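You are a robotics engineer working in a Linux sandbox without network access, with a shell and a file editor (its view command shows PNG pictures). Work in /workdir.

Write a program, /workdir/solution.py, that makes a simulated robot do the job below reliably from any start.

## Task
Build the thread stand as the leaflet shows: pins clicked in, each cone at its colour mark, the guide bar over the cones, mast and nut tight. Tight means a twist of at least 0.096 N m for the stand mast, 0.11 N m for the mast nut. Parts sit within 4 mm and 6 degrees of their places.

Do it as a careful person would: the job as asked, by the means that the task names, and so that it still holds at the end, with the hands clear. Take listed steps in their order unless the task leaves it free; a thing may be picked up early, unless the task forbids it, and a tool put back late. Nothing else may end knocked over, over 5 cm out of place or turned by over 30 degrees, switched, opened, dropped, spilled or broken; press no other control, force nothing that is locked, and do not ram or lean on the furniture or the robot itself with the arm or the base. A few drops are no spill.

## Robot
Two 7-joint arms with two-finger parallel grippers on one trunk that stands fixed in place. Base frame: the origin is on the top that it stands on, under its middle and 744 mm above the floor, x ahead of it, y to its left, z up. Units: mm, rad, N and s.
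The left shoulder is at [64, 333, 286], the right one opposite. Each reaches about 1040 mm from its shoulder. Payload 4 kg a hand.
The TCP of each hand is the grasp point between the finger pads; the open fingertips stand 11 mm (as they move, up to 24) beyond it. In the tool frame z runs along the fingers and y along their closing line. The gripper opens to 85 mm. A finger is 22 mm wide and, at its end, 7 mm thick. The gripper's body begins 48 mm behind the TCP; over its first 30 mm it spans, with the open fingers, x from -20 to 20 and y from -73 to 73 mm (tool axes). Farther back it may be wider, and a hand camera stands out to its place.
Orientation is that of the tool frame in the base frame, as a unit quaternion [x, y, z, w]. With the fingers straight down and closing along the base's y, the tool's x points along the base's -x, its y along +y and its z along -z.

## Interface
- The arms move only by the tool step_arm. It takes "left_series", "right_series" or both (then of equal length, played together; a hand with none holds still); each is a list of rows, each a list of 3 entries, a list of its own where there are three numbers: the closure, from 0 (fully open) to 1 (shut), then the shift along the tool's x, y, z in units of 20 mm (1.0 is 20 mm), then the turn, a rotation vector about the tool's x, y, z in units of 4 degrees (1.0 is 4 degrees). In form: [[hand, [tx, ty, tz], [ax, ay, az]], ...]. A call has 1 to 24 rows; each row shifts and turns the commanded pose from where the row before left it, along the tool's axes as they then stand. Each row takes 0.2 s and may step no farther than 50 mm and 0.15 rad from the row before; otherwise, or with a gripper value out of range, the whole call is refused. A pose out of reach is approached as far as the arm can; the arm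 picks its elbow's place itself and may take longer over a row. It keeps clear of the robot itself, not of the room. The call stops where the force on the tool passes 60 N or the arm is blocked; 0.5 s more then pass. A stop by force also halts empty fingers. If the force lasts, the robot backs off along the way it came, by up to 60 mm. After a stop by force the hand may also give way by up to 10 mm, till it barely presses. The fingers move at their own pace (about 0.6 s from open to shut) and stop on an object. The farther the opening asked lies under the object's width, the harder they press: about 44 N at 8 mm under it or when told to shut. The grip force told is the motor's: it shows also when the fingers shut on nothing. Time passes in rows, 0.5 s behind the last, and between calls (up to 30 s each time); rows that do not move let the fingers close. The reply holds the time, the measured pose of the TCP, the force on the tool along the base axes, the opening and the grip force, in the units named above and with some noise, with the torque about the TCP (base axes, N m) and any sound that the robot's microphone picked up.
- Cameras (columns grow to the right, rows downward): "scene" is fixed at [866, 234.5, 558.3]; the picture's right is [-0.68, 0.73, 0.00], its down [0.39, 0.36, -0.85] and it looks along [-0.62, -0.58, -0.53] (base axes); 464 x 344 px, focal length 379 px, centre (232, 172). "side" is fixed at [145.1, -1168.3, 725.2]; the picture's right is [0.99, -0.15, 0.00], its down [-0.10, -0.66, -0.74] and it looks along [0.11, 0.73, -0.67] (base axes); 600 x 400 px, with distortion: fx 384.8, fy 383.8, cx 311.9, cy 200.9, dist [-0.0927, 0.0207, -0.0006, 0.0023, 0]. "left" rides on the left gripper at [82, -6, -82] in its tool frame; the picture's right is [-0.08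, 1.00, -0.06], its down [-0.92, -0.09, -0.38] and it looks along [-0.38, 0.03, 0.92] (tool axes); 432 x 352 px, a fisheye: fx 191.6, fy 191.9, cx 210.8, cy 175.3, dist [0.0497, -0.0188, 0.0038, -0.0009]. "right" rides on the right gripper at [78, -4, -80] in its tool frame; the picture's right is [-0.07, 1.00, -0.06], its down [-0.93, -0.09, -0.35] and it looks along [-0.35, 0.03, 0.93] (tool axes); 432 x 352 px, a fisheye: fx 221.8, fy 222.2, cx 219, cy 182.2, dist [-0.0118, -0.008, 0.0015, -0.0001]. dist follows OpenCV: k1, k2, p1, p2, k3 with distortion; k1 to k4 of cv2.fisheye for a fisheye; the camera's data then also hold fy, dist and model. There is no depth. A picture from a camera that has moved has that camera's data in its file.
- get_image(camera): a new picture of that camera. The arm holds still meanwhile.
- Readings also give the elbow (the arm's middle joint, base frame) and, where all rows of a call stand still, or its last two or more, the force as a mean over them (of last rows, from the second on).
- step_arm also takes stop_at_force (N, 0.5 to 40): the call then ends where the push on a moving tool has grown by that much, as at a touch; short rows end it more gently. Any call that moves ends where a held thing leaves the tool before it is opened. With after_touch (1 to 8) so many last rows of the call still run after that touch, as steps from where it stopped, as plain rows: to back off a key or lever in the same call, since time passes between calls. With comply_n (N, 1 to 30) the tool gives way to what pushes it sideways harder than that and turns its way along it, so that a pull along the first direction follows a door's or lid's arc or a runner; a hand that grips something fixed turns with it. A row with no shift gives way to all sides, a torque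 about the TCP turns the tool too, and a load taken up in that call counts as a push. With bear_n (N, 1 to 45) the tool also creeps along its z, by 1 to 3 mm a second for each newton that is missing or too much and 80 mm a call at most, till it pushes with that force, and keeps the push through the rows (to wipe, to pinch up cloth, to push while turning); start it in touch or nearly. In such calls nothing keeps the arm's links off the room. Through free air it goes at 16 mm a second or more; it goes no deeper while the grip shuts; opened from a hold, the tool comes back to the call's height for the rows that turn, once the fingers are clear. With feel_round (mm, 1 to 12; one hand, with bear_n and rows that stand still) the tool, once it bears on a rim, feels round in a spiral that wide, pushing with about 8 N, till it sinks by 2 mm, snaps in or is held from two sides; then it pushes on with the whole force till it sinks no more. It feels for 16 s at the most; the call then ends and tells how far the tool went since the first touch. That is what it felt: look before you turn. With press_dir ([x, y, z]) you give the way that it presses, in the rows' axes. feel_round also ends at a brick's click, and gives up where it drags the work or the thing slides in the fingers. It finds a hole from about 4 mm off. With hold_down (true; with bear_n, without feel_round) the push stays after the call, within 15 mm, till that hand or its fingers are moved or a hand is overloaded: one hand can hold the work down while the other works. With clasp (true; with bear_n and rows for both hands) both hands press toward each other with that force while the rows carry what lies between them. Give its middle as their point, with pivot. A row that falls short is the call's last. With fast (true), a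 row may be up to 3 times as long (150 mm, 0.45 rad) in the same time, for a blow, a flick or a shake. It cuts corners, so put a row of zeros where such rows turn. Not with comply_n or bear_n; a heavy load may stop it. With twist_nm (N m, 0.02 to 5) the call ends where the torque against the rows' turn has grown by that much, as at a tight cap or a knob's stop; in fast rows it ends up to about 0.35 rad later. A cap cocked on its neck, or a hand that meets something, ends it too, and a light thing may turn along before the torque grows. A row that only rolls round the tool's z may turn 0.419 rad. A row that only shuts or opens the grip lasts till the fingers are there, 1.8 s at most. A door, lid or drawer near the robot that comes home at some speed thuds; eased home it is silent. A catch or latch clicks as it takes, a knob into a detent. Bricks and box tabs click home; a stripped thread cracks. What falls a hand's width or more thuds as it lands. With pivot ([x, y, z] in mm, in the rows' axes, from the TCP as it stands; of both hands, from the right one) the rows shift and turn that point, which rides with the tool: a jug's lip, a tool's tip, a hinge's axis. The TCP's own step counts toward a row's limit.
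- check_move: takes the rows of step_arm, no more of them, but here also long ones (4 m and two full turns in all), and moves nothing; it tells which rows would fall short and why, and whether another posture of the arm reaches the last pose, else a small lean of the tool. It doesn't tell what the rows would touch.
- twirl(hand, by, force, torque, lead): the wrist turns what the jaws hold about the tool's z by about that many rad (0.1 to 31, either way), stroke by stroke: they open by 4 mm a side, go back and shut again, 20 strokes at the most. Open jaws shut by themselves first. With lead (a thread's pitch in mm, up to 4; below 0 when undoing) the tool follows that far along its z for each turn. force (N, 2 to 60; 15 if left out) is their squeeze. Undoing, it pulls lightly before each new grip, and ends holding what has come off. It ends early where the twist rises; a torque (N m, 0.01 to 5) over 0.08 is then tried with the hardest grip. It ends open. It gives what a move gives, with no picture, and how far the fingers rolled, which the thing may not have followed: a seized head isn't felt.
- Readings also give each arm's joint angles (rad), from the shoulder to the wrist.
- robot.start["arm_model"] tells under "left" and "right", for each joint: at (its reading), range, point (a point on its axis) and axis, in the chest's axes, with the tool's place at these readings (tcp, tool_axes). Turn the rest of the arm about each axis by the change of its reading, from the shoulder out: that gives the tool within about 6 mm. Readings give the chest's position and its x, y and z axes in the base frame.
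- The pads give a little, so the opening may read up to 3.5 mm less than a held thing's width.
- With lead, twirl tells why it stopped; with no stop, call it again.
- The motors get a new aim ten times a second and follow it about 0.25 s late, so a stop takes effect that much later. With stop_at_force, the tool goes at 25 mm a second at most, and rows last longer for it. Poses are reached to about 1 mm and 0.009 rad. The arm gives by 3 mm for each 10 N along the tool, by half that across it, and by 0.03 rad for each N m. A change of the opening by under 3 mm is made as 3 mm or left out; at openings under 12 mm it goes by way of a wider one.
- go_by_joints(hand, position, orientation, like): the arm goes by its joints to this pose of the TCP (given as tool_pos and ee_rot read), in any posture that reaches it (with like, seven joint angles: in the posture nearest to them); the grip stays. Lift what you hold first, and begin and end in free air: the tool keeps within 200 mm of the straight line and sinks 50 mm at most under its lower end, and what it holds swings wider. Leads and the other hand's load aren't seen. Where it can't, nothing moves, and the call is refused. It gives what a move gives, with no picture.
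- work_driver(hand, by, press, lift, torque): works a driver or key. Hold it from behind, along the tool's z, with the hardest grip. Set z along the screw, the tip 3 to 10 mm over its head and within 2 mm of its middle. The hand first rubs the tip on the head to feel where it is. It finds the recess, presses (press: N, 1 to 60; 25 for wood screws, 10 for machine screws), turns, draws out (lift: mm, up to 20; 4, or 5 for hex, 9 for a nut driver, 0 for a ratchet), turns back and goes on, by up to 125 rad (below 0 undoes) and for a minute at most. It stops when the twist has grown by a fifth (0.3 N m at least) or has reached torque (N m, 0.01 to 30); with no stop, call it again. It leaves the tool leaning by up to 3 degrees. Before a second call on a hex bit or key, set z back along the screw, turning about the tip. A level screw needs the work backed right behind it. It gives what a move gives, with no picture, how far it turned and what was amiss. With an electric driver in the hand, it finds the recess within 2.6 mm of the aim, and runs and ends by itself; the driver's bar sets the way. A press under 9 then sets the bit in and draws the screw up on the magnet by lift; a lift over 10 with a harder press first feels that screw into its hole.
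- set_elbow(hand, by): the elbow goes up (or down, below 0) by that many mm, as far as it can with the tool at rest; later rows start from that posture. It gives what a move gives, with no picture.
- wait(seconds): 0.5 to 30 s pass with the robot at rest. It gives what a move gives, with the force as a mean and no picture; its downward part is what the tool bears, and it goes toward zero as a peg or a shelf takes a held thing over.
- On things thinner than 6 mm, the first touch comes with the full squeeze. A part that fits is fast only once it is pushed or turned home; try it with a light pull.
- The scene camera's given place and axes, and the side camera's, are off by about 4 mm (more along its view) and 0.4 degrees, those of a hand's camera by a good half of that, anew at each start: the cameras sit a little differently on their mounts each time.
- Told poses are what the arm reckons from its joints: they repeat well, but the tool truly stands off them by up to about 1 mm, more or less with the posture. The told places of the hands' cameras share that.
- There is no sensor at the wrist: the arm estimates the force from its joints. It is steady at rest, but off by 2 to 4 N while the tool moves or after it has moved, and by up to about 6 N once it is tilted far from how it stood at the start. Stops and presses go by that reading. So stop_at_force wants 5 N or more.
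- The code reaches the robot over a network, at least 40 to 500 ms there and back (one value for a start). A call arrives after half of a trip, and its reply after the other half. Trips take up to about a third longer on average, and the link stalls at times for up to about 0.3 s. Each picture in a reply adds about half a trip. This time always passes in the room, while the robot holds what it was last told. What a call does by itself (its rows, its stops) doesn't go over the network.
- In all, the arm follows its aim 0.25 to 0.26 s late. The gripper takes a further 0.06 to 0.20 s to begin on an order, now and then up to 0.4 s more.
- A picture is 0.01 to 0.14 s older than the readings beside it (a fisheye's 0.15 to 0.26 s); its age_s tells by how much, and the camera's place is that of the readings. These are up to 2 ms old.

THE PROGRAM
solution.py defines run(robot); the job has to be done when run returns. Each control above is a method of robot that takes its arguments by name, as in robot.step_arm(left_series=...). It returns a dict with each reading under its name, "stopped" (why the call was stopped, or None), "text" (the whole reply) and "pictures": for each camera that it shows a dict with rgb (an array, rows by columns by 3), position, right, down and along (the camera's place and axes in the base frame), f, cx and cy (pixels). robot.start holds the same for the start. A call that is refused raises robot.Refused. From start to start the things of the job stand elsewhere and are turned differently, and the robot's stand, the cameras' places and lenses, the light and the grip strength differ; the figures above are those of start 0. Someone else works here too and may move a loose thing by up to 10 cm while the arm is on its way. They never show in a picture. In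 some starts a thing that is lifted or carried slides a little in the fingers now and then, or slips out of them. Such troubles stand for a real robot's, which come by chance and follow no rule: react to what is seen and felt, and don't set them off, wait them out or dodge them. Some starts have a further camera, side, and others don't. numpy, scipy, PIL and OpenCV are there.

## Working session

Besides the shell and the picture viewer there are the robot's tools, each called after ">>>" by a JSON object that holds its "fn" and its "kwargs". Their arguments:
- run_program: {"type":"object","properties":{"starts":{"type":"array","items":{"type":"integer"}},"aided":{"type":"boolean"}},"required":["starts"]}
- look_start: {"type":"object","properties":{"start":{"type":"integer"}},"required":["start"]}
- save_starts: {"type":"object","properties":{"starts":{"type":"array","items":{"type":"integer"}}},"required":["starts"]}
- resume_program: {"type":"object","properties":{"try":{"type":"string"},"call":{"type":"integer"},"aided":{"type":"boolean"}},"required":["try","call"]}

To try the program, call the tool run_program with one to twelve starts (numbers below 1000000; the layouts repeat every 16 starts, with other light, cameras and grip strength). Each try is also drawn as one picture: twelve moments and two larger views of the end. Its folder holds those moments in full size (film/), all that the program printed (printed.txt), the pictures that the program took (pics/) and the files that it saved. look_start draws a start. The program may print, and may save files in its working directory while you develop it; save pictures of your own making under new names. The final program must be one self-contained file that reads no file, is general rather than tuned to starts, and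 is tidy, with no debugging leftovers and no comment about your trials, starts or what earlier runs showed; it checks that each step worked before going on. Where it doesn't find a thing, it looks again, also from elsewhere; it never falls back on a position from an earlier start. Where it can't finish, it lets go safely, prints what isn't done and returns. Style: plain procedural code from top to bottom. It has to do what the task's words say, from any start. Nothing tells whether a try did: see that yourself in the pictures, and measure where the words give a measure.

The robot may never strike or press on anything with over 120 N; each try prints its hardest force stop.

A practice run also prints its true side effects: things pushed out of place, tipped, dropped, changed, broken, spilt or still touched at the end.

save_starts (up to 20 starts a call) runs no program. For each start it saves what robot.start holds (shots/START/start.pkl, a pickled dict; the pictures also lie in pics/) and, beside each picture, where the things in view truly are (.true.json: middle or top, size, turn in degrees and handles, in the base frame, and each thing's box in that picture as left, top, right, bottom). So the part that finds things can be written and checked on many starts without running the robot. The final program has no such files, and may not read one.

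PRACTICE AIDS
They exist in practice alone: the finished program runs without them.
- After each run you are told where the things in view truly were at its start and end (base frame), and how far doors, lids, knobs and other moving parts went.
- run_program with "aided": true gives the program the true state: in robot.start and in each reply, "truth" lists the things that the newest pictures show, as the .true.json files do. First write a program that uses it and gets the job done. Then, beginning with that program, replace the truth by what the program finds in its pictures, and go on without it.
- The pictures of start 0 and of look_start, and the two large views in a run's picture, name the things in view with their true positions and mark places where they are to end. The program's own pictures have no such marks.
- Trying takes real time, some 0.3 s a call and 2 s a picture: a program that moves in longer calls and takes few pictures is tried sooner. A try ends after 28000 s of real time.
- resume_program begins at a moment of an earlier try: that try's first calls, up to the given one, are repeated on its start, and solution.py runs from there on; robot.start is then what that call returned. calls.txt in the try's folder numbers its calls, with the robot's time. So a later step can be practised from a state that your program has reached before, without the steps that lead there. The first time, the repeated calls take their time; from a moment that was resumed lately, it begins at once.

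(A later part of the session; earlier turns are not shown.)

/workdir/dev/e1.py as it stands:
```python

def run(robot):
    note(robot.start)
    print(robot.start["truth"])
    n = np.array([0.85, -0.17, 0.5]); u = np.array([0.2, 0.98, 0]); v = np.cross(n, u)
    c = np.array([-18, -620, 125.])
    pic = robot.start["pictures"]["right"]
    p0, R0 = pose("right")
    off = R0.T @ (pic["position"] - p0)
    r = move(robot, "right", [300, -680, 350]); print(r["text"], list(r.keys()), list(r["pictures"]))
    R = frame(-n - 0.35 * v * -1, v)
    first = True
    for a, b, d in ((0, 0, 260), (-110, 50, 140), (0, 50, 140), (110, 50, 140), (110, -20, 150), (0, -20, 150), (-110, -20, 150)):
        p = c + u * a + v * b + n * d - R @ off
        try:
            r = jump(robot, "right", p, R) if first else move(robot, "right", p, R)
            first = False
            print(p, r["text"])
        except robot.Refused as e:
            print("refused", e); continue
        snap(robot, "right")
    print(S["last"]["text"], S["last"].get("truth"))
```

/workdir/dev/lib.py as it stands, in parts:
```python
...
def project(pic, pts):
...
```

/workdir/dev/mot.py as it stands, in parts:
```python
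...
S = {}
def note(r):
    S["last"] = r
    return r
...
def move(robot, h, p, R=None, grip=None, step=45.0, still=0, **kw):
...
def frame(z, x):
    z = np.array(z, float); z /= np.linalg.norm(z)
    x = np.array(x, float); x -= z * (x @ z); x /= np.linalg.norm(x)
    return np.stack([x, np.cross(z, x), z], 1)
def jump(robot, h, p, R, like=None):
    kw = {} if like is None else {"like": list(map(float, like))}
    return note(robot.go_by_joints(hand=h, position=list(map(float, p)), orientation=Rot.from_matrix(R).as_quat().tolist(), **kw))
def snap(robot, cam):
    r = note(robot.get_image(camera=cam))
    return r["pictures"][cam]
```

>>> {"fn": "run_program", "kwargs": {"starts": [9], "aided": true}}

```text
start 9: the program crashed; ended at 7 s after 3 calls; force stops 0; side effects: none; picture: runs/002_start9/film.png
truly, at the start (base frame, mm): thread stand base middle [303.0, -620.0, 9.0], turned 85.0 degrees; felt pad middle [380.0, -956.0, 3.0], turned -87.0 degrees; cone holder middle [320.0, -1001.0, 19.0], turned 78.0 degrees; blue thread cone middle [427.0, -249.0, 46.0], turned 50.0 degrees; felt pad middle [375.0, -872.0, 3.0], turned -87.0 degrees; cone holder middle [283.0, -951.0, 19.0], turned -69.0 degrees; white thread cone middle [439.0, -313.0, 46.0], turned 97.0 degrees; felt pad middle [459.0, -951.0, 3.0], turned -87.0 degrees; cone holder middle [292.0, -896.0, 19.0], turned 160.0 degrees; red thread cone middle [364.0, -306.0, 46.0], turned -146.0 degrees; felt pad middle [455.0, -868.0, 3.0], turned -87.0 degrees; cone holder middle [314.0, -828.0, 19.0], turned 139.0 degrees; yellow thread cone middle [338.0, -228.0, 46.0], turned -24.0 degrees; thread guide bar middle [345.0, -155.0, 10.0], turned 170.0 degrees; spool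 pin middle [271.0, -1018.0, 43.0], turned 55.0 degrees; spool pin middle [247.0, -951.0, 43.0], turned 40.0 degrees
truly, at the end (base frame, mm): thread stand base middle [303.0, -620.0, 9.0], turned 85.0 degrees; felt pad middle [380.0, -956.0, 3.0], turned -87.0 degrees; cone holder middle [320.0, -1001.0, 19.0], turned 78.0 degrees; blue thread cone middle [427.0, -249.0, 46.0], turned 50.0 degrees; felt pad middle [375.0, -872.0, 3.0], turned -87.0 degrees; cone holder middle [283.0, -951.0, 19.0], turned -69.0 degrees; white thread cone middle [439.0, -313.0, 46.0], turned 97.0 degrees; felt pad middle [459.0, -951.0, 3.0], turned -87.0 degrees; cone holder middle [292.0, -896.0, 19.0], turned 160.0 degrees; red thread cone middle [364.0, -306.0, 46.0], turned -146.0 degrees; felt pad middle [455.0, -868.0, 3.0], turned -87.0 degrees; cone holder middle [314.0, -828.0, 19.0], turned 139.0 degrees; yellow thread cone middle [338.0, -228.0, 46.0], turned -24.0 degrees; thread guide bar middle [345.0, -155.0, 10.0], turned 170.0 degrees; spool pin middle [271.0, -1018.0, 43.0], turned 55.0 degrees; spool pin middle [247.0, -951.0, 43.0], turned 40.0 degrees

left_finger_force: 0.0
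left_joint angles: [0.77, 0.513, -0.194, 1.415, 0.101, 1.222, 2.168]
left_elbow: [210.9, 191.1, 653.0]
right_tool_pos: [298.4, -680.3, 349.5]
right_ee_rot: [0.0, 1.0, 0.0, 0.0]
right_wrist_force: [-1.0, 1.6, 0.2]
right_ft_torque: [-0.02, -0.21, 0.01]
right_finger_gap: 85.1
right_finger_force: 0.0
right_joint angles: [-0.965, 0.265, 0.016, 1.408, -0.005, 1.466, -2.161]
right_elbow: [119.0, -423.8, 691.9]
right joints allow a turn about the tool's z of: [0.873, -6.109]
chest position: [-0.1, 0.1, 285.6]
chest axes: [[1.0, 0.0, 0.0], [0.0, 1.0, 0.0], [0.0, 0.0, 1.0]] ['stopped', 'text', 'clock', 'left_tool_pos', 'left_ee_rot', 'left_wrist_force', 'left_ft_torque', 'left_finger_gap', 'left_finger_force', 'left_joint angles', 'left_elbow', 'right_tool_pos', 'right_ee_rot', 'right_wrist_force', 'right_ft_torque', 'right_finger_gap', 'right_finger_force', 'right_joint angles', 'right_elbow', "right joints allow a turn about the tool's z of", 'chest position', 'chest axes', 'truth', 'pictures'] []
[ 133.45734739 -654.69283251  162.92474146] clock: 6.4
left_tool_pos: [371.8, -57.2, 236.6]
left_ee_rot: [0.0, 1.0, 0.0, 0.0]
left_wrist_force: [-0.1, 0.2, -0.1]
left_ft_torque: [-0.05, -0.02, 0.01]
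left_finger_gap: 85.1
left_finger_force: 0.0
left_joint angles: [0.77, 0.513, -0.194, 1.415, 0.101, 1.222, 2.168]
left_elbow: [210.9, 191.1, 653.0]
right_tool_pos: [133.6, -654.9, 163.1]
right_ee_rot: [0.077, 0.767, 0.062, -0.634]
right_wrist_force: [-1.4, 0.5, -0.9]
right_ft_torque: [-0.02, -0.12, 0.16]
right_finger_gap: 85.1
right_finger_force: 0.0
right_joint angles: [-0.463, 1.145, 0.6, 1.532, 0.344, 1.642, -2.443]
right_elbow: [401.0, -507.1, 456.0]
chest position: [-0.1, 0.1, 285.6]
chest axes: [[1.0, 0.0, 0.0], [0.0, 1.0, 0.0], [0.0, 0.0, 1.0]]
Traceback (most recent call last):
  File "solution.py", line 100, in run
    r = jump(robot, "right", p, R) if first else move(robot, "right", p, R)
                                                 ~~~~^^^^^^^^^^^^^^^^^^^^^^
  File "solution.py", line 64, in move
    p0, R0 = pose(h)
             ~~~~^^^
  File "solution.py", line 54, in pose
    return np.array(r[h + "_tool_pos"]), Rot.from_quat(r[h + "_ee_rot"]).as_matrix()
                    ~^^^^^^^^^^^^^^^^^
KeyError: 'right_tool_pos'
```

```bash
cd /workdir; sed -i 's/r = note(robot.get_image(camera=cam))/r = robot.get_image(camera=cam); S["truth"] = r.get("truth")/' dev/mot.py; sed -i 's/print(p, r\["text"\])/print(p, r["stopped"], r["right_tool_pos"])/; s/print(S\["last"\]\["text"\], S\["last"\].get("truth"))/print(S["truth"])/; s/print(robot.start\["truth"\])/pass/' dev/e1.py; cat dev/lib.py dev/mot.py dev/e1.py > solution.py; ls -R runs/002_start9; head -c 1500 runs/002_start9/printed.txt; cat runs/002_start9/calls.txt
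```

```text
runs/002_start9:
calls.txt
film
film.png
pics
printed.txt
solution.py

runs/002_start9/film:
00_0s.png
01_0s.png
02_0s.png
03_6s.png
04_6s.png
05_6s.png
06_6s.png
07_6s.png
08_6s.png
09_7s.png
10_7s.png
11_7s.png

runs/002_start9/pics:
000_left.json
000_left.png
000_right.json
000_right.png
000_scene.json
000_scene.png
000_side.json
000_side.png
004_right.json
004_right.png
[{'name': 'thread stand base', 'centre': [303.0, -620.0, 9.0], 'size': [316.0, 102.0, 36.0], 'yaw': 85.0, 'tilt': 0, 'foot_top_z': [-9.0, 27.0]}, {'name': 'felt pad', 'centre': [380.0, -956.0, 3.0], 'size': [50.0, 50.0, 8.0], 'yaw': -87.0, 'tilt': 0, 'foot_top_z': [-1.0, 8.0]}, {'name': 'cone holder', 'centre': [320.0, -1001.0, 19.0], 'size': [31.0, 31.0, 39.0], 'yaw': 78.0, 'tilt': 0, 'foot_top_z': [-1.0, 38.0]}, {'name': 'blue thread cone', 'centre': [427.0, -249.0, 46.0], 'size': [50.0, 48.0, 93.0], 'yaw': 50.0, 'tilt': 0, 'foot_top_z': [-1.0, 92.0]}, {'name': 'felt pad', 'centre': [375.0, -872.0, 3.0], 'size': [50.0, 50.0, 8.0], 'yaw': -87.0, 'tilt': 0, 'foot_top_z': [-1.0, 8.0]}, {'name': 'cone holder', 'centre': [283.0, -951.0, 19.0], 'size': [31.0, 31.0, 39.0], 'yaw': -69.0, 'tilt': 0, 'foot_top_z': [-1.0, 38.0]}, {'name': 'white thread cone', 'centre': [439.0, -313.0, 46.0], 'size': [50.0, 48.0, 93.0], 'yaw': 97.0, 'tilt': 0, 'foot_top_z': [-1.0, 92.0]}, {'name': 'felt pad', 'centre': [459.0, -951.0, 3.0], 'size': [50.0, 50.0, 8.0], 'yaw': -87.0, 'tilt': 0, 'foot_top_z': [-1.0, 8.0]}, {'name': 'cone holder', 'centre': [292.0, -896.0, 19.0], 'size': [31.0, 31.0, 39.0], 'yaw': 160.0, 'tilt': 0, 'foot_top_z': [-1.0, 38.0]}, {'name': 'red thread cone', 'centre': [364.0, -306.0, 46.0], 'size': [50.0, 48.0, 93.0], 'yaw': -146.0, 'tilt': 0, 'foot_top_z': [-1.0, 92.0]}, {'name': 'felt pad',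 'centre': [455.0, -868.0, 3.0], 'size': [50.0, 50.0, 8.0], 'yaw': -87.0, 'tilt': 0, 'f1 2.6 s step_arm
2 6.4 s go_by_joints
3 6.6 s get_image
```

>>> {"fn": "run_program", "kwargs": {"starts": [9], "aided": true}}

```text
start 9: the program ran to its end; ended at 18 s after 15 calls; force stops 0; side effects: none; picture: runs/003_start9/film.png
truly, at the start (base frame, mm): thread stand base middle [303.0, -620.0, 9.0], turned 85.0 degrees; felt pad middle [380.0, -956.0, 3.0], turned -87.0 degrees; cone holder middle [320.0, -1001.0, 19.0], turned 78.0 degrees; blue thread cone middle [427.0, -249.0, 46.0], turned 50.0 degrees; felt pad middle [375.0, -872.0, 3.0], turned -87.0 degrees; cone holder middle [283.0, -951.0, 19.0], turned -69.0 degrees; white thread cone middle [439.0, -313.0, 46.0], turned 97.0 degrees; felt pad middle [459.0, -951.0, 3.0], turned -87.0 degrees; cone holder middle [292.0, -896.0, 19.0], turned 160.0 degrees; red thread cone middle [364.0, -306.0, 46.0], turned -146.0 degrees; felt pad middle [455.0, -868.0, 3.0], turned -87.0 degrees; cone holder middle [314.0, -828.0, 19.0], turned 139.0 degrees; yellow thread cone middle [338.0, -228.0, 46.0], turned -24.0 degrees; thread guide bar middle [345.0, -155.0, 10.0], turned 170.0 degrees; spool pin middle [271.0, -1018.0, 43.0], turned 55.0 degrees; spool pin middle [247.0, -951.0, 43.0], turned 40.0 degrees
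truly, at the end (base frame, mm): thread stand base middle [303.0, -620.0, 9.0], turned 85.0 degrees; felt pad middle [380.0, -956.0, 3.0], turned -87.0 degrees; cone holder middle [320.0, -1001.0, 19.0], turned 78.0 degrees; blue thread cone middle [427.0, -249.0, 46.0], turned 50.0 degrees; felt pad middle [375.0, -872.0, 3.0], turned -87.0 degrees; cone holder middle [283.0, -951.0, 19.0], turned -69.0 degrees; white thread cone middle [439.0, -313.0, 46.0], turned 97.0 degrees; felt pad middle [459.0, -951.0, 3.0], turned -87.0 degrees; cone holder middle [292.0, -896.0, 19.0], turned 160.0 degrees; red thread cone middle [364.0, -306.0, 46.0], turned -146.0 degrees; felt pad middle [455.0, -868.0, 3.0], turned -87.0 degrees; cone holder middle [314.0, -828.0, 19.0], turned 139.0 degrees; yellow thread cone middle [338.0, -228.0, 46.0], turned -24.0 degrees; thread guide bar middle [345.0, -155.0, 10.0], turned 170.0 degrees; spool pin middle [271.0, -1018.0, 43.0], turned 55.0 degrees; spool pin middle [247.0, -951.0, 43.0], turned 40.0 degrees
734739 -521.49283251  146.27474146] None [28.6, -521.6, 145.5]
[  71.75734739 -530.19283251   90.58474146] None [71.8, -529.9, 90.0]
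[  49.75734739 -637.99283251   90.58474146] None [49.3, -638.7, 91.7]
[  27.75734739 -745.79283251   90.58474146] None [30.0, -744.8, 89.8]
[{'name': 'thread stand base', 'centre': [303.0, -620.0, 9.0], 'size': [316.0, 102.0, 36.0], 'yaw': 85.0, 'tilt': 0, 'foot_top_z': [-9.0, 27.0]}, {'name': 'felt pad', 'centre': [380.0, -956.0, 3.0], 'size': [50.0, 50.0, 8.0], 'yaw': -87.0, 'tilt': 0, 'foot_top_z': [-1.0, 8.0]}, {'name': 'cone holder', 'centre': [320.0, -1001.0, 19.0], 'size': [31.0, 31.0, 39.0], 'yaw': 78.0, 'tilt': 0, 'foot_top_z': [-1.0, 38.0]}, {'name': 'blue thread cone', 'centre': [427.0, -249.0, 46.0], 'size': [50.0, 48.0, 93.0], 'yaw': 50.0, 'tilt': 0, 'foot_top_z': [-1.0, 92.0]}, {'name': 'felt pad', 'centre': [375.0, -872.0, 3.0], 'size': [50.0, 50.0, 8.0], 'yaw': -87.0, 'tilt': 0, 'foot_top_z': [-1.0, 8.0]}, {'name': 'cone holder', 'centre': [283.0, -951.0, 19.0], 'size': [31.0, 31.0, 39.0], 'yaw': -69.0, 'tilt': 0, 'foot_top_z': [-1.0, 38.0]}, {'name': 'white thread cone', 'centre': [439.0, -313.0, 46.0], 'size': [50.0, 48.0, 93.0], 'yaw': 97.0, 'tilt': 0, 'foot_top_z': [-1.0, 92.0]}, {'name': 'felt pad', 'centre': [459.0, -951.0, 3.0], 'size': [50.0, 50.0, 8.0], 'yaw': -87.0, 'tilt': 0, 'foot_top_z': [-1.0, 8.0]}, {'name': 'cone holder', 'centre': [292.0, -896.0, 19.0], 'size': [31.0, 31.0, 39.0], 'yaw': 160.0, 'tilt': 0, 'foot_top_z': [-1.0, 38.0]}, {'name': 'red thread cone', 'centre': [364.0, -306.0, 46.0], 'size': [50.0, 48.0, 93.0], 'yaw': -146.0, 'tilt': 0, 'foot_top_z': [-1.0, 92.0]}, {'name': 'felt pad', 'centre': [455.0, -868.0, 3.0], 'size': [50.0, 50.0, 8.0], 'yaw': -87.0, 'tilt': 0, 'foot_top_z': [-1.0, 8.0]}, {'name': 'cone holder', 'centre': [314.0, -828.0, 19.0], 'size': [31.0, 31.0, 39.0], 'yaw': 139.0, 'tilt': 0, 'foot_top_z': [-1.0, 38.0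]}, {'name': 'yellow thread cone', 'centre': [338.0, -228.0, 46.0], 'size': [50.0, 48.0, 93.0], 'yaw': -24.0, 'tilt': 0, 'foot_top_z': [-1.0, 92.0]}, {'name': 'thread guide bar', 'centre': [345.0, -155.0, 10.0], 'size': [266.0, 19.0, 7.0], 'yaw': 170.0, 'tilt': 0, 'foot_top_z': [7.0, 14.0]}, {'name': 'spool pin', 'centre': [271.0, -1018.0, 43.0], 'size': [11.0, 11.0, 88.0], 'yaw': 55.0, 'tilt': 0, 'foot_top_z': [-1.0, 87.0]}, {'name': 'spool pin', 'centre': [247.0, -951.0, 43.0], 'size': [11.0, 11.0, 88.0], 'yaw': 40.0, 'tilt': 0, 'foot_top_z': [-1.0, 87.0]}]
```

```bash
cd /workdir; cat > dev/ld.py <<'E'
import json,glob,numpy as np,cv2
from PIL import Image
def load(f):
    f=f[:-4] if f.endswith('.png') else f
    j=json.load(open(f+'.json'))
    for k in ('position','right','down','along','dist'):
        if k in j: j[k]=np.array(j[k])
    j['rgb']=np.array(Image.open(f+'.png').convert('RGB'))
    return j
def sheet(ims,cols,out,scale=1):
    ims=[cv2.resize(i,None,fx=scale,fy=scale,interpolation=cv2.INTER_CUBIC if scale>1 else cv2.INTER_AREA) for i in ims]
    h=max(i.shape[0] for i in ims);w=max(i.shape[1] for i in ims)
    M=np.zeros((h*(-(-len(ims)//cols)),w*cols,3),np.uint8)
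    for k,i in enumerate(ims): M[k//cols*h:k//cols*h+i.shape[0],k%cols*w:k%cols*w+i.shape[1]]=i if i.ndim==3 else i[...,None]
    Image.fromarray(M).save(out)
E
cat > dev/t.py <<'E'
from lib import *; from ld import *
n = np.array([0.85, -0.17, 0.5]); u = np.array([0.2, 0.98, 0]); v = np.cross(n, u)
c = np.array([-18, -620, 125.])
fs=sorted(glob.glob('runs/003*/pics/*right.png'))[1:]
ims=[]
for f,(a,b) in zip(fs[1:],((-110,50),(0,50),(110,50),(110,-40),(0,-40),(-110,-40))):
    p=load(f)
    A,B=np.meshgrid(a+np.arange(-110,110,.37),b-np.arange(-100,100,.37))
    px=project(p,c+A[...,None]*u+B[...,None]*v).astype(np.float32)
    ims.append(cv2.remap(p['rgb'],px[...,0],px[...,1],cv2.INTER_CUBIC))
sheet(ims,3,'dev/a.png')
E
python3 dev/t.py
```

```text
(no output)
```

View /workdir/dev/a.png

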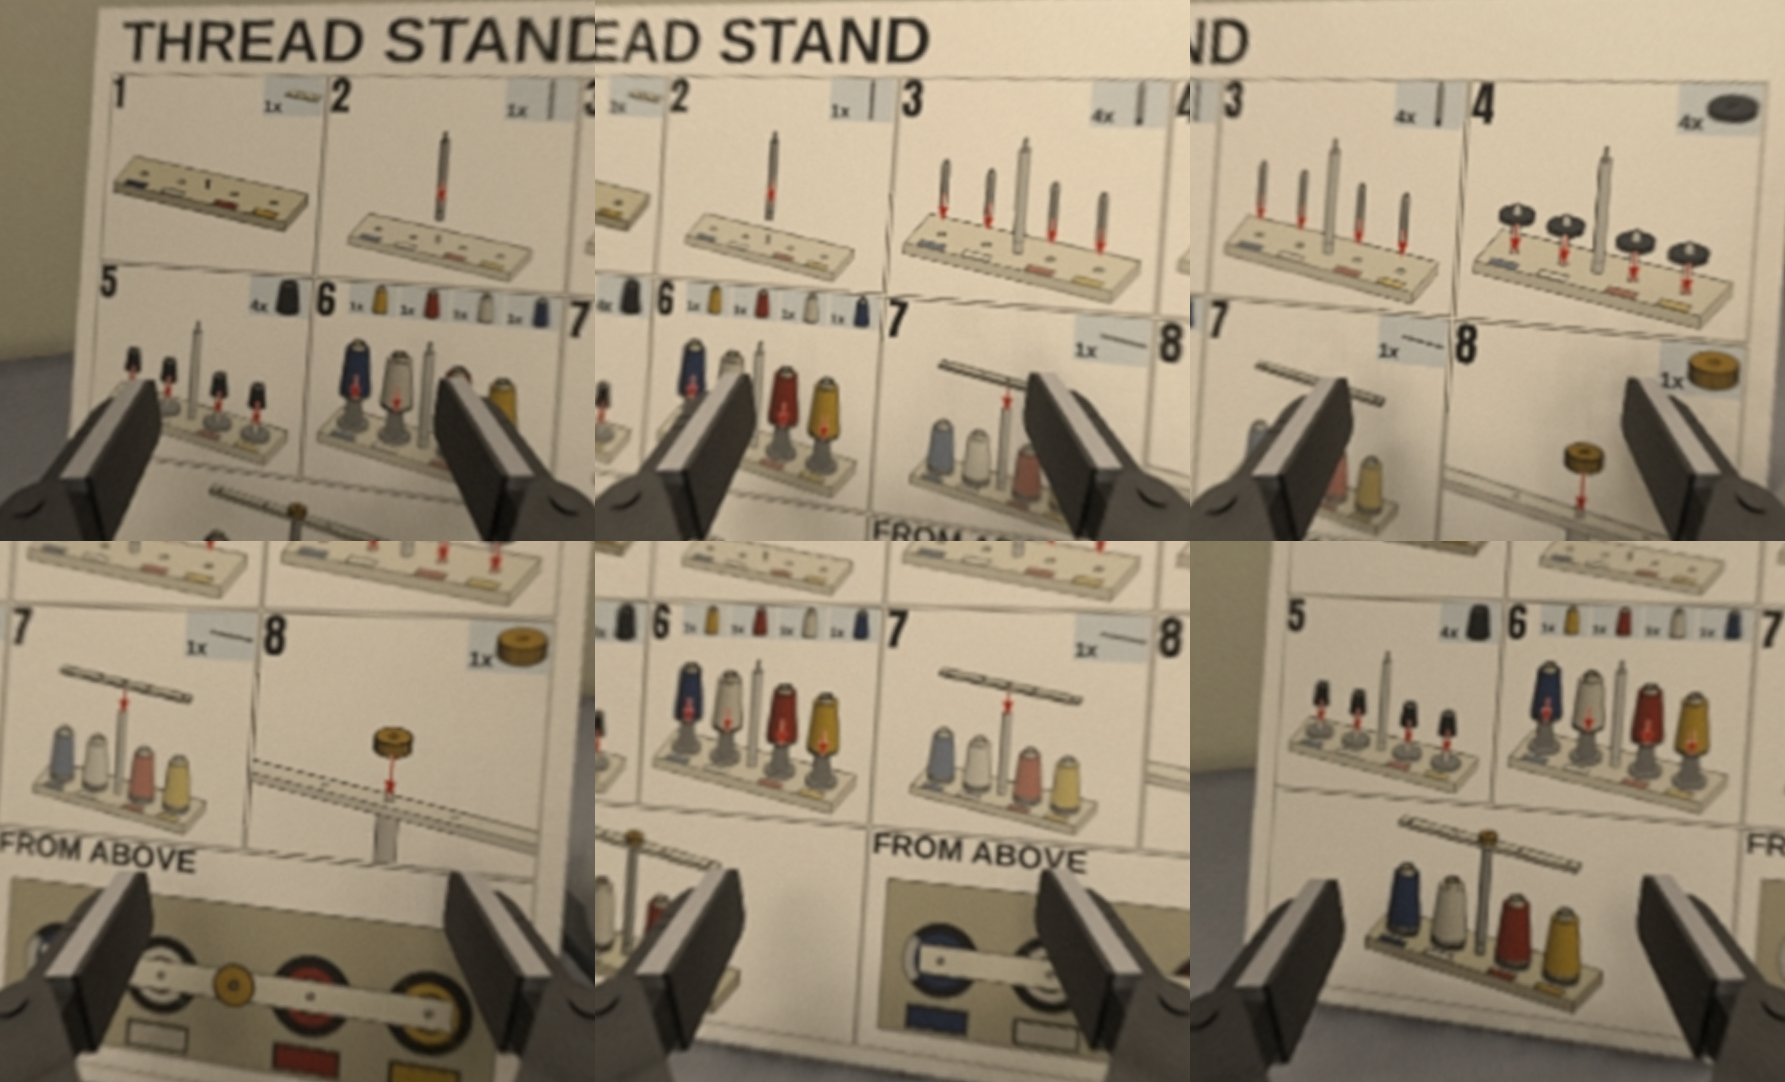

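```bash
cd /workdir; cat > dev/e1.py <<'E'

def run(robot):
    note(robot.start)
    h = "right"
    move(robot, "left", [380, 250, 350])
    D = frame([0,0,-1],[-1,0,0])
    for p in ([300,-680,330],[380,-920,200],[300,-920,110],[430,-910,50],[340,-620,200],[303,-620,50],[380,-620,50],[330,-500,50],[330,-500,260],[390,-260,260],[300,-270,205]):
        r = move(robot, h, p, D, still=1); print(p, r["stopped"], r[h+"_tool_pos"], r[h+"_ee_rot"], r[h+"_joint angles"])
        snap(robot, h)
    move(robot, h, [420,-600,250], D)
    R = frame([-1,0,-0.5],[0,0,1])
    r = jump(robot, h, [420,-620,150], R); print(r["text"])
    for p in ([345,-620,45],[400,-620,150],[400,-1000,150],[330,-1018,85]):
        r = move(robot, h, p, R, still=1); print(p, r["stopped"], r[h+"_tool_pos"], r[h+"_ee_rot"], r[h+"_joint angles"])
        snap(robot, h)
    h = "left"
    R = frame([0,-1,-0.5],[0,0,1])
    r = jump(robot, h, [260,-50,250], R)
    for p in ([260,-220,190],[260,-170,70]):
        r = move(robot, h, p, R, still=1); print(p, r["stopped"], r[h+"_tool_pos"], r[h+"_ee_rot"], r[h+"_joint angles"])
        snap(robot, h)
    print(sorted(set(t["name"] for t in S["truth"])))
E
cat dev/lib.py dev/mot.py dev/e1.py > solution.py
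```

```text
(no output)
```

>>> {"fn": "run_program", "kwargs": {"starts": [9], "aided": true}}

```text
start 9: the program crashed; ended at 31 s after 25 calls; force stops 0; side effects: none; picture: runs/004_start9/film.png
truly, at the start (base frame, mm): thread stand base middle [303.0, -620.0, 9.0], turned 85.0 degrees; felt pad middle [380.0, -956.0, 3.0], turned -87.0 degrees; cone holder middle [320.0, -1001.0, 19.0], turned 78.0 degrees; blue thread cone middle [427.0, -249.0, 46.0], turned 50.0 degrees; felt pad middle [375.0, -872.0, 3.0], turned -87.0 degrees; cone holder middle [283.0, -951.0, 19.0], turned -69.0 degrees; white thread cone middle [439.0, -313.0, 46.0], turned 97.0 degrees; felt pad middle [459.0, -951.0, 3.0], turned -87.0 degrees; cone holder middle [292.0, -896.0, 19.0], turned 160.0 degrees; red thread cone middle [364.0, -306.0, 46.0], turned -146.0 degrees; felt pad middle [455.0, -868.0, 3.0], turned -87.0 degrees; cone holder middle [314.0, -828.0, 19.0], turned 139.0 degrees; yellow thread cone middle [338.0, -228.0, 46.0], turned -24.0 degrees; thread guide bar middle [345.0, -155.0, 10.0], turned 170.0 degrees; spool pin middle [271.0, -1018.0, 43.0], turned 55.0 degrees; spool pin middle [247.0, -951.0, 43.0], turned 40.0 degrees
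truly, at the end (base frame, mm): thread stand base middle [303.0, -620.0, 9.0], turned 85.0 degrees; felt pad middle [380.0, -956.0, 3.0], turned -87.0 degrees; cone holder middle [320.0, -1001.0, 19.0], turned 78.0 degrees; blue thread cone middle [427.0, -249.0, 46.0], turned 50.0 degrees; felt pad middle [375.0, -872.0, 3.0], turned -87.0 degrees; cone holder middle [283.0, -951.0, 19.0], turned -69.0 degrees; white thread cone middle [439.0, -313.0, 46.0], turned 97.0 degrees; felt pad middle [459.0, -951.0, 3.0], turned -87.0 degrees; cone holder middle [292.0, -896.0, 19.0], turned 160.0 degrees; red thread cone middle [364.0, -306.0, 46.0], turned -146.0 degrees; felt pad middle [455.0, -868.0, 3.0], turned -87.0 degrees; cone holder middle [314.0, -828.0, 19.0], turned 139.0 degrees; yellow thread cone middle [338.0, -228.0, 46.0], turned -24.0 degrees; thread guide bar middle [345.0, -155.0, 10.0], turned 170.0 degrees; spool pin middle [271.0, -1018.0, 43.0], turned 55.0 degrees; spool pin middle [247.0, -951.0, 43.0], turned 40.0 degrees
[300, -680, 330] None [300.1, -679.4, 329.8] [0.0, 1.0, 0.0, 0.0] [-0.998, 0.274, -0.035, 1.461, 0.01, 1.405, -2.18]
[380, -920, 200] None [379.8, -920.8, 199.8] [0.0, 1.0, 0.0, 0.0] [-1.072, 1.012, 0.021, 0.555, -0.017, 1.574, -2.059]
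[300, -920, 110] None [299.2, -920.1, 110.9] [0.0, 1.0, 0.0, 0.0] [-1.176, 0.949, 0.026, 0.981, -0.023, 1.211, -1.943]
[430, -910, 50] None [431.3, -909.8, 49.6] [0.0, 1.0, 0.0, 0.0] [-0.993, 1.168, 0.033, 0.696, -0.031, 1.276, -2.126]
[340, -620, 200] None [339.5, -619.9, 200.4] [0.0, 1.0, -0.001, 0.0] [-0.81, 0.339, -0.003, 1.815, 0.002, 0.988, -2.335]
[303, -620, 50] None [303.1, -620.1, 49.9] [0.0, 1.0, 0.0, 0.0] [-0.878, 0.583, 0.0, 2.073, 0.0, 0.485, -2.265]
[380, -620, 50] None [380.2, -619.9, 49.4] [0.0, 1.0, 0.0, 0.0] [-0.733, 0.654, 0.007, 1.894, -0.007, 0.593, -2.398]
[330, -500, 50] None [330.1, -499.9, 50.4] [0.0, 1.0, -0.001, 0.001] [-0.55, 0.508, 0.021, 2.265, -0.026, 0.367, -2.552]
[330, -500, 260] None [330.3, -500.6, 260.7] [0.0, 1.0, 0.001, 0.0] [-0.492, 0.082, 0.082, 1.932, -0.009, 1.127, -2.564]
[390, -260, 260] None [389.2, -259.9, 259.1] [0.001, 1.0, 0.001, 0.0] [1.22, 0.218, 1.222, 1.916, -0.225, 1.161, -3.056]
[300, -270, 205] None [300.3, -270.4, 205.6] [0.0, 1.0, 0.001, 0.0] [1.834, 0.243, 1.876, 2.258, -0.283, 0.976, -2.93]
Traceback (most recent call last):
  File "solution.py", line 96, in run
    r = jump(robot, h, [420,-620,150], R); print(r["text"])
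  File "solution.py", line 81, in jump
    return note(robot.go_by_joints(hand=h, position=list(map(float, p)), orientation=Rot.from_matrix(R).as_quat().tolist(), **kw))
                ~~~~~~~~~~~~~~~~~~^^^^^^^^^^^^^^^^^^^^^^^^^^^^^^^^^^^^^^^^^^^^^^^^^^^^^^^^^^^^^^^^^^^^^^^^^^^^^^^^^^^^^^^^^^^^^^^
Refused: it found no way there; nothing moved
```

```bash
cd /workdir; cat > dev/sh.py <<'E'
import sys
from ld import *
# usage: sh.py run cols scale idx...
run,cols,scale=sys.argv[1],int(sys.argv[2]),float(sys.argv[3])
fs=[f for f in sorted(glob.glob(f'runs/{run}*/pics/*.png'),key=lambda f:int(f.split('/')[-1].split('_')[0])) if '/000_' not in f]
if len(sys.argv)>4:
    sel=[]
    for a in sys.argv[4:]:
        if ':' in a: i,j=a.split(':'); sel+=list(range(int(i),min(int(j),len(fs))))
        else: sel.append(int(a))
else: sel=range(len(fs))
ims=[]
for i in sel:
    im=load(fs[i])['rgb']; cv2.putText(im,f'{i} '+fs[i].split('/')[-1][:-4],(2,12),0,0.4,(0,255,0)); ims.append(im)
sheet(ims,cols,'dev/a.png',scale); print(len(fs))
E
python3 dev/sh.py 004 3 1.5 0 1 2 3 4 5 7 9 10
```

```text
11
```

View /workdir/dev/a.png

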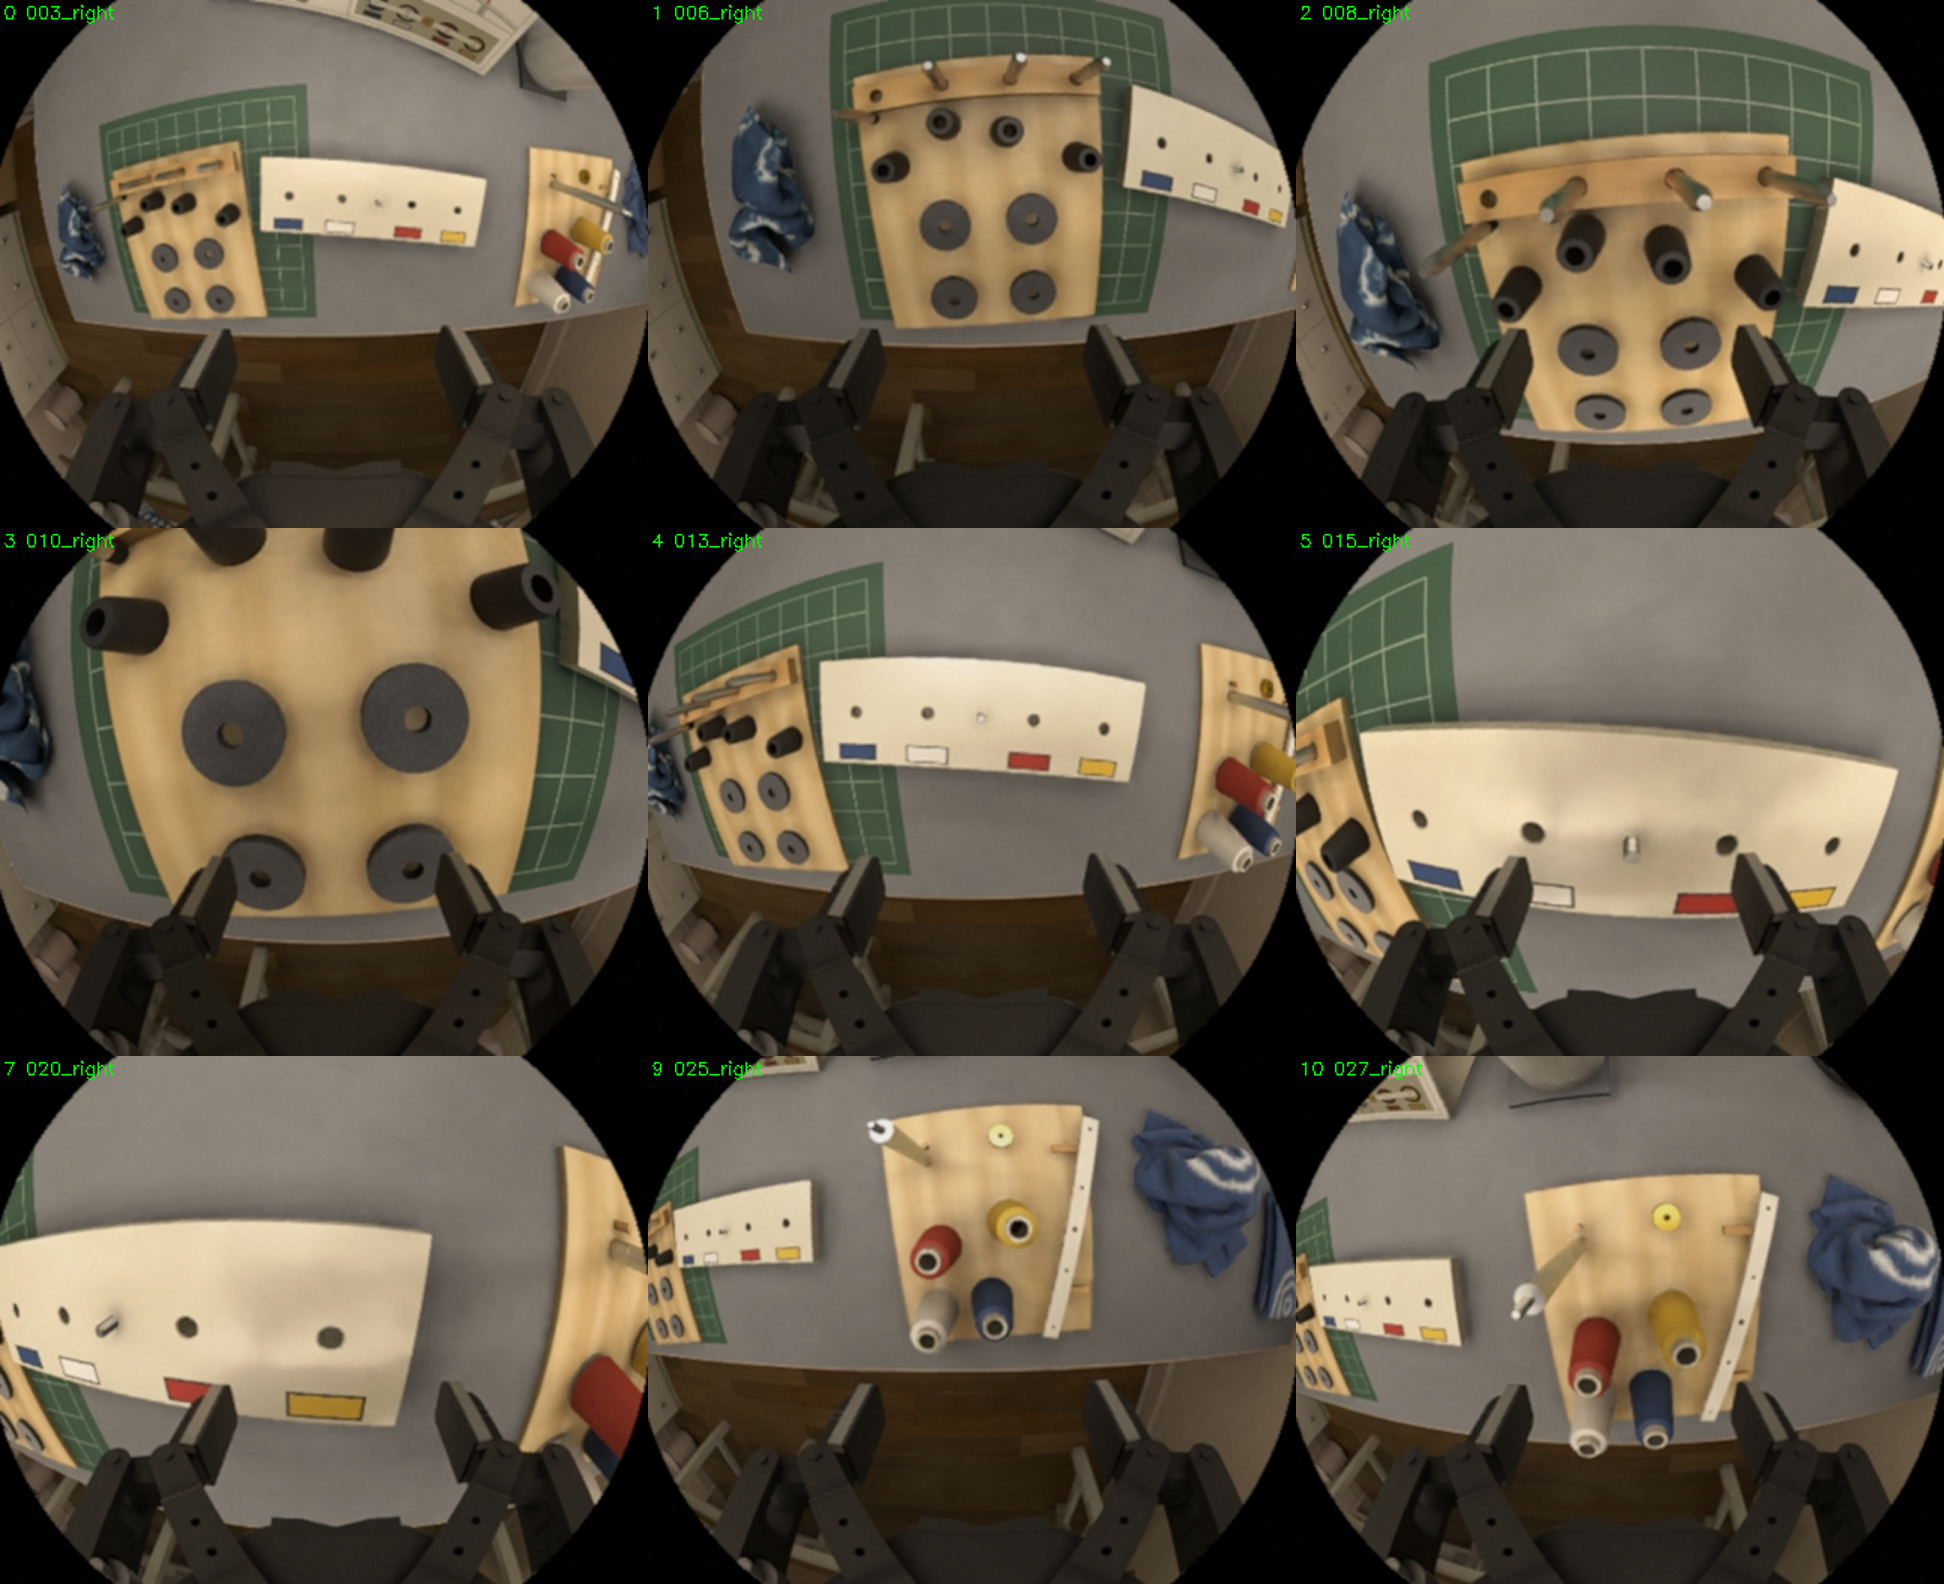

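```bash
cd /workdir; cat > dev/t.py <<'E'
from lib import *; from ld import *
d='runs/004_start9/pics/'
def crop(f,x,y,r=40):
    im=load(f)['rgb']; im=np.pad(im,((100,100),(100,100),(0,0))); x=int(x)+100;y=int(y)+100
    return cv2.resize(im[y-r:y+r,x-r:x+r],(400,400),interpolation=cv2.INTER_CUBIC)
ims=[crop(d+'008_right',175,135),crop(d+'008_right',262,130),crop(d+'008_right',110,165),crop(d+'015_right',224,212,25),crop(d+'025_right',170,58),crop(d+'027_right',165,150),crop(d+'027_right',260,110),crop('shots/2/pics/000_scene',125,270,45),crop('shots/5/pics/000_scene',130,260,55),crop('shots/4/pics/000_scene',288,205,55),crop('shots/10/pics/000_scene',340,185,45),crop('shots/7/pics/000_side',300,300,80)]
sheet(ims,4,'dev/a.png')
E
python3 dev/t.py
cat > dev/kin.py <<'E'
import numpy as np,pickle
from scipy.spatial.transform import Rotation as Rot
def fk(m,q,chest=np.array([0,0,285.8])):
    R=np.eye(3);t=np.zeros(3);P=[];A=[]
    for a,p,d in zip(np.array(m['axis']),np.array(m['point']),np.array(q)-m['at']):
        P.append(R@p+t+chest);A.append(R@a)
        r=Rot.from_rotvec(a/np.linalg.norm(a)*d).as_matrix()
        t=t+R@(p-r@p);R=R@r
    return R@m['tcp']+t+chest,R@np.array(m['tool_axes']).T,np.array(P),np.array(A)
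if __name__=='__main__':
  np.set_printoptions(precision=2,suppress=True)
  for s in (0,9):
    d=pickle.load(open(f'shots/{s}/start.pkl','rb'))
    for h in('left','right'):
        print(*fk(d['arm_model'][h],np.zeros(7)),sep='\n') if s==0 else print(fk(d['arm_model'][h],np.zeros(7))[0])
  print(fk(d['arm_model']['right'],[-0.463, 1.145, 0.6, 1.532, 0.344, 1.642, -2.443])[0])
E
python3 dev/kin.py
```

```text
[  60.01  328.56 1330.4 ]
[[-1.  0. -0.]
 [-0. -1.  0.]
 [-0.  0.  1.]]
[[  60.    330.    157.5 ]
 [  60.05  335.38  285.8 ]
 [  60.04  341.77  496.18]
 [  59.99  335.38  706.52]
 [  59.97  329.    915.06]
 [  60.    328.78 1020.9 ]
 [  59.96  328.61 1188.3 ]]
[[ 0.  0. -1.]
 [-0.  1.  0.]
 [ 0. -0.  1.]
 [-0.  1.  0.]
 [ 0.  0.  1.]
 [-0.  1. -0.]
 [-0.  0.  1.]]
[  59.79 -328.59 1330.43]
[[-1. -0. -0.]
 [ 0. -1.  0.]
 [-0.  0.  1.]]
[[  60.   -330.    157.5 ]
 [  59.96 -335.39  285.8 ]
 [  59.96 -341.78  496.21]
 [  59.89 -335.34  706.55]
 [  59.8  -329.    915.05]
 [  59.87 -328.78 1020.93]
 [  59.82 -328.61 1188.33]]
[[ 0.  0.  1.]
 [ 0.  1.  0.]
 [ 0. -0. -1.]
 [ 0.  1. -0.]
 [ 0. -0. -1.]
 [ 0.  1. -0.]
 [ 0. -0. -1.]]
[  59.97  328.71 1330.57]
[  60.05 -328.67 1330.51]
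[ 133.59 -655.28  162.99]
```

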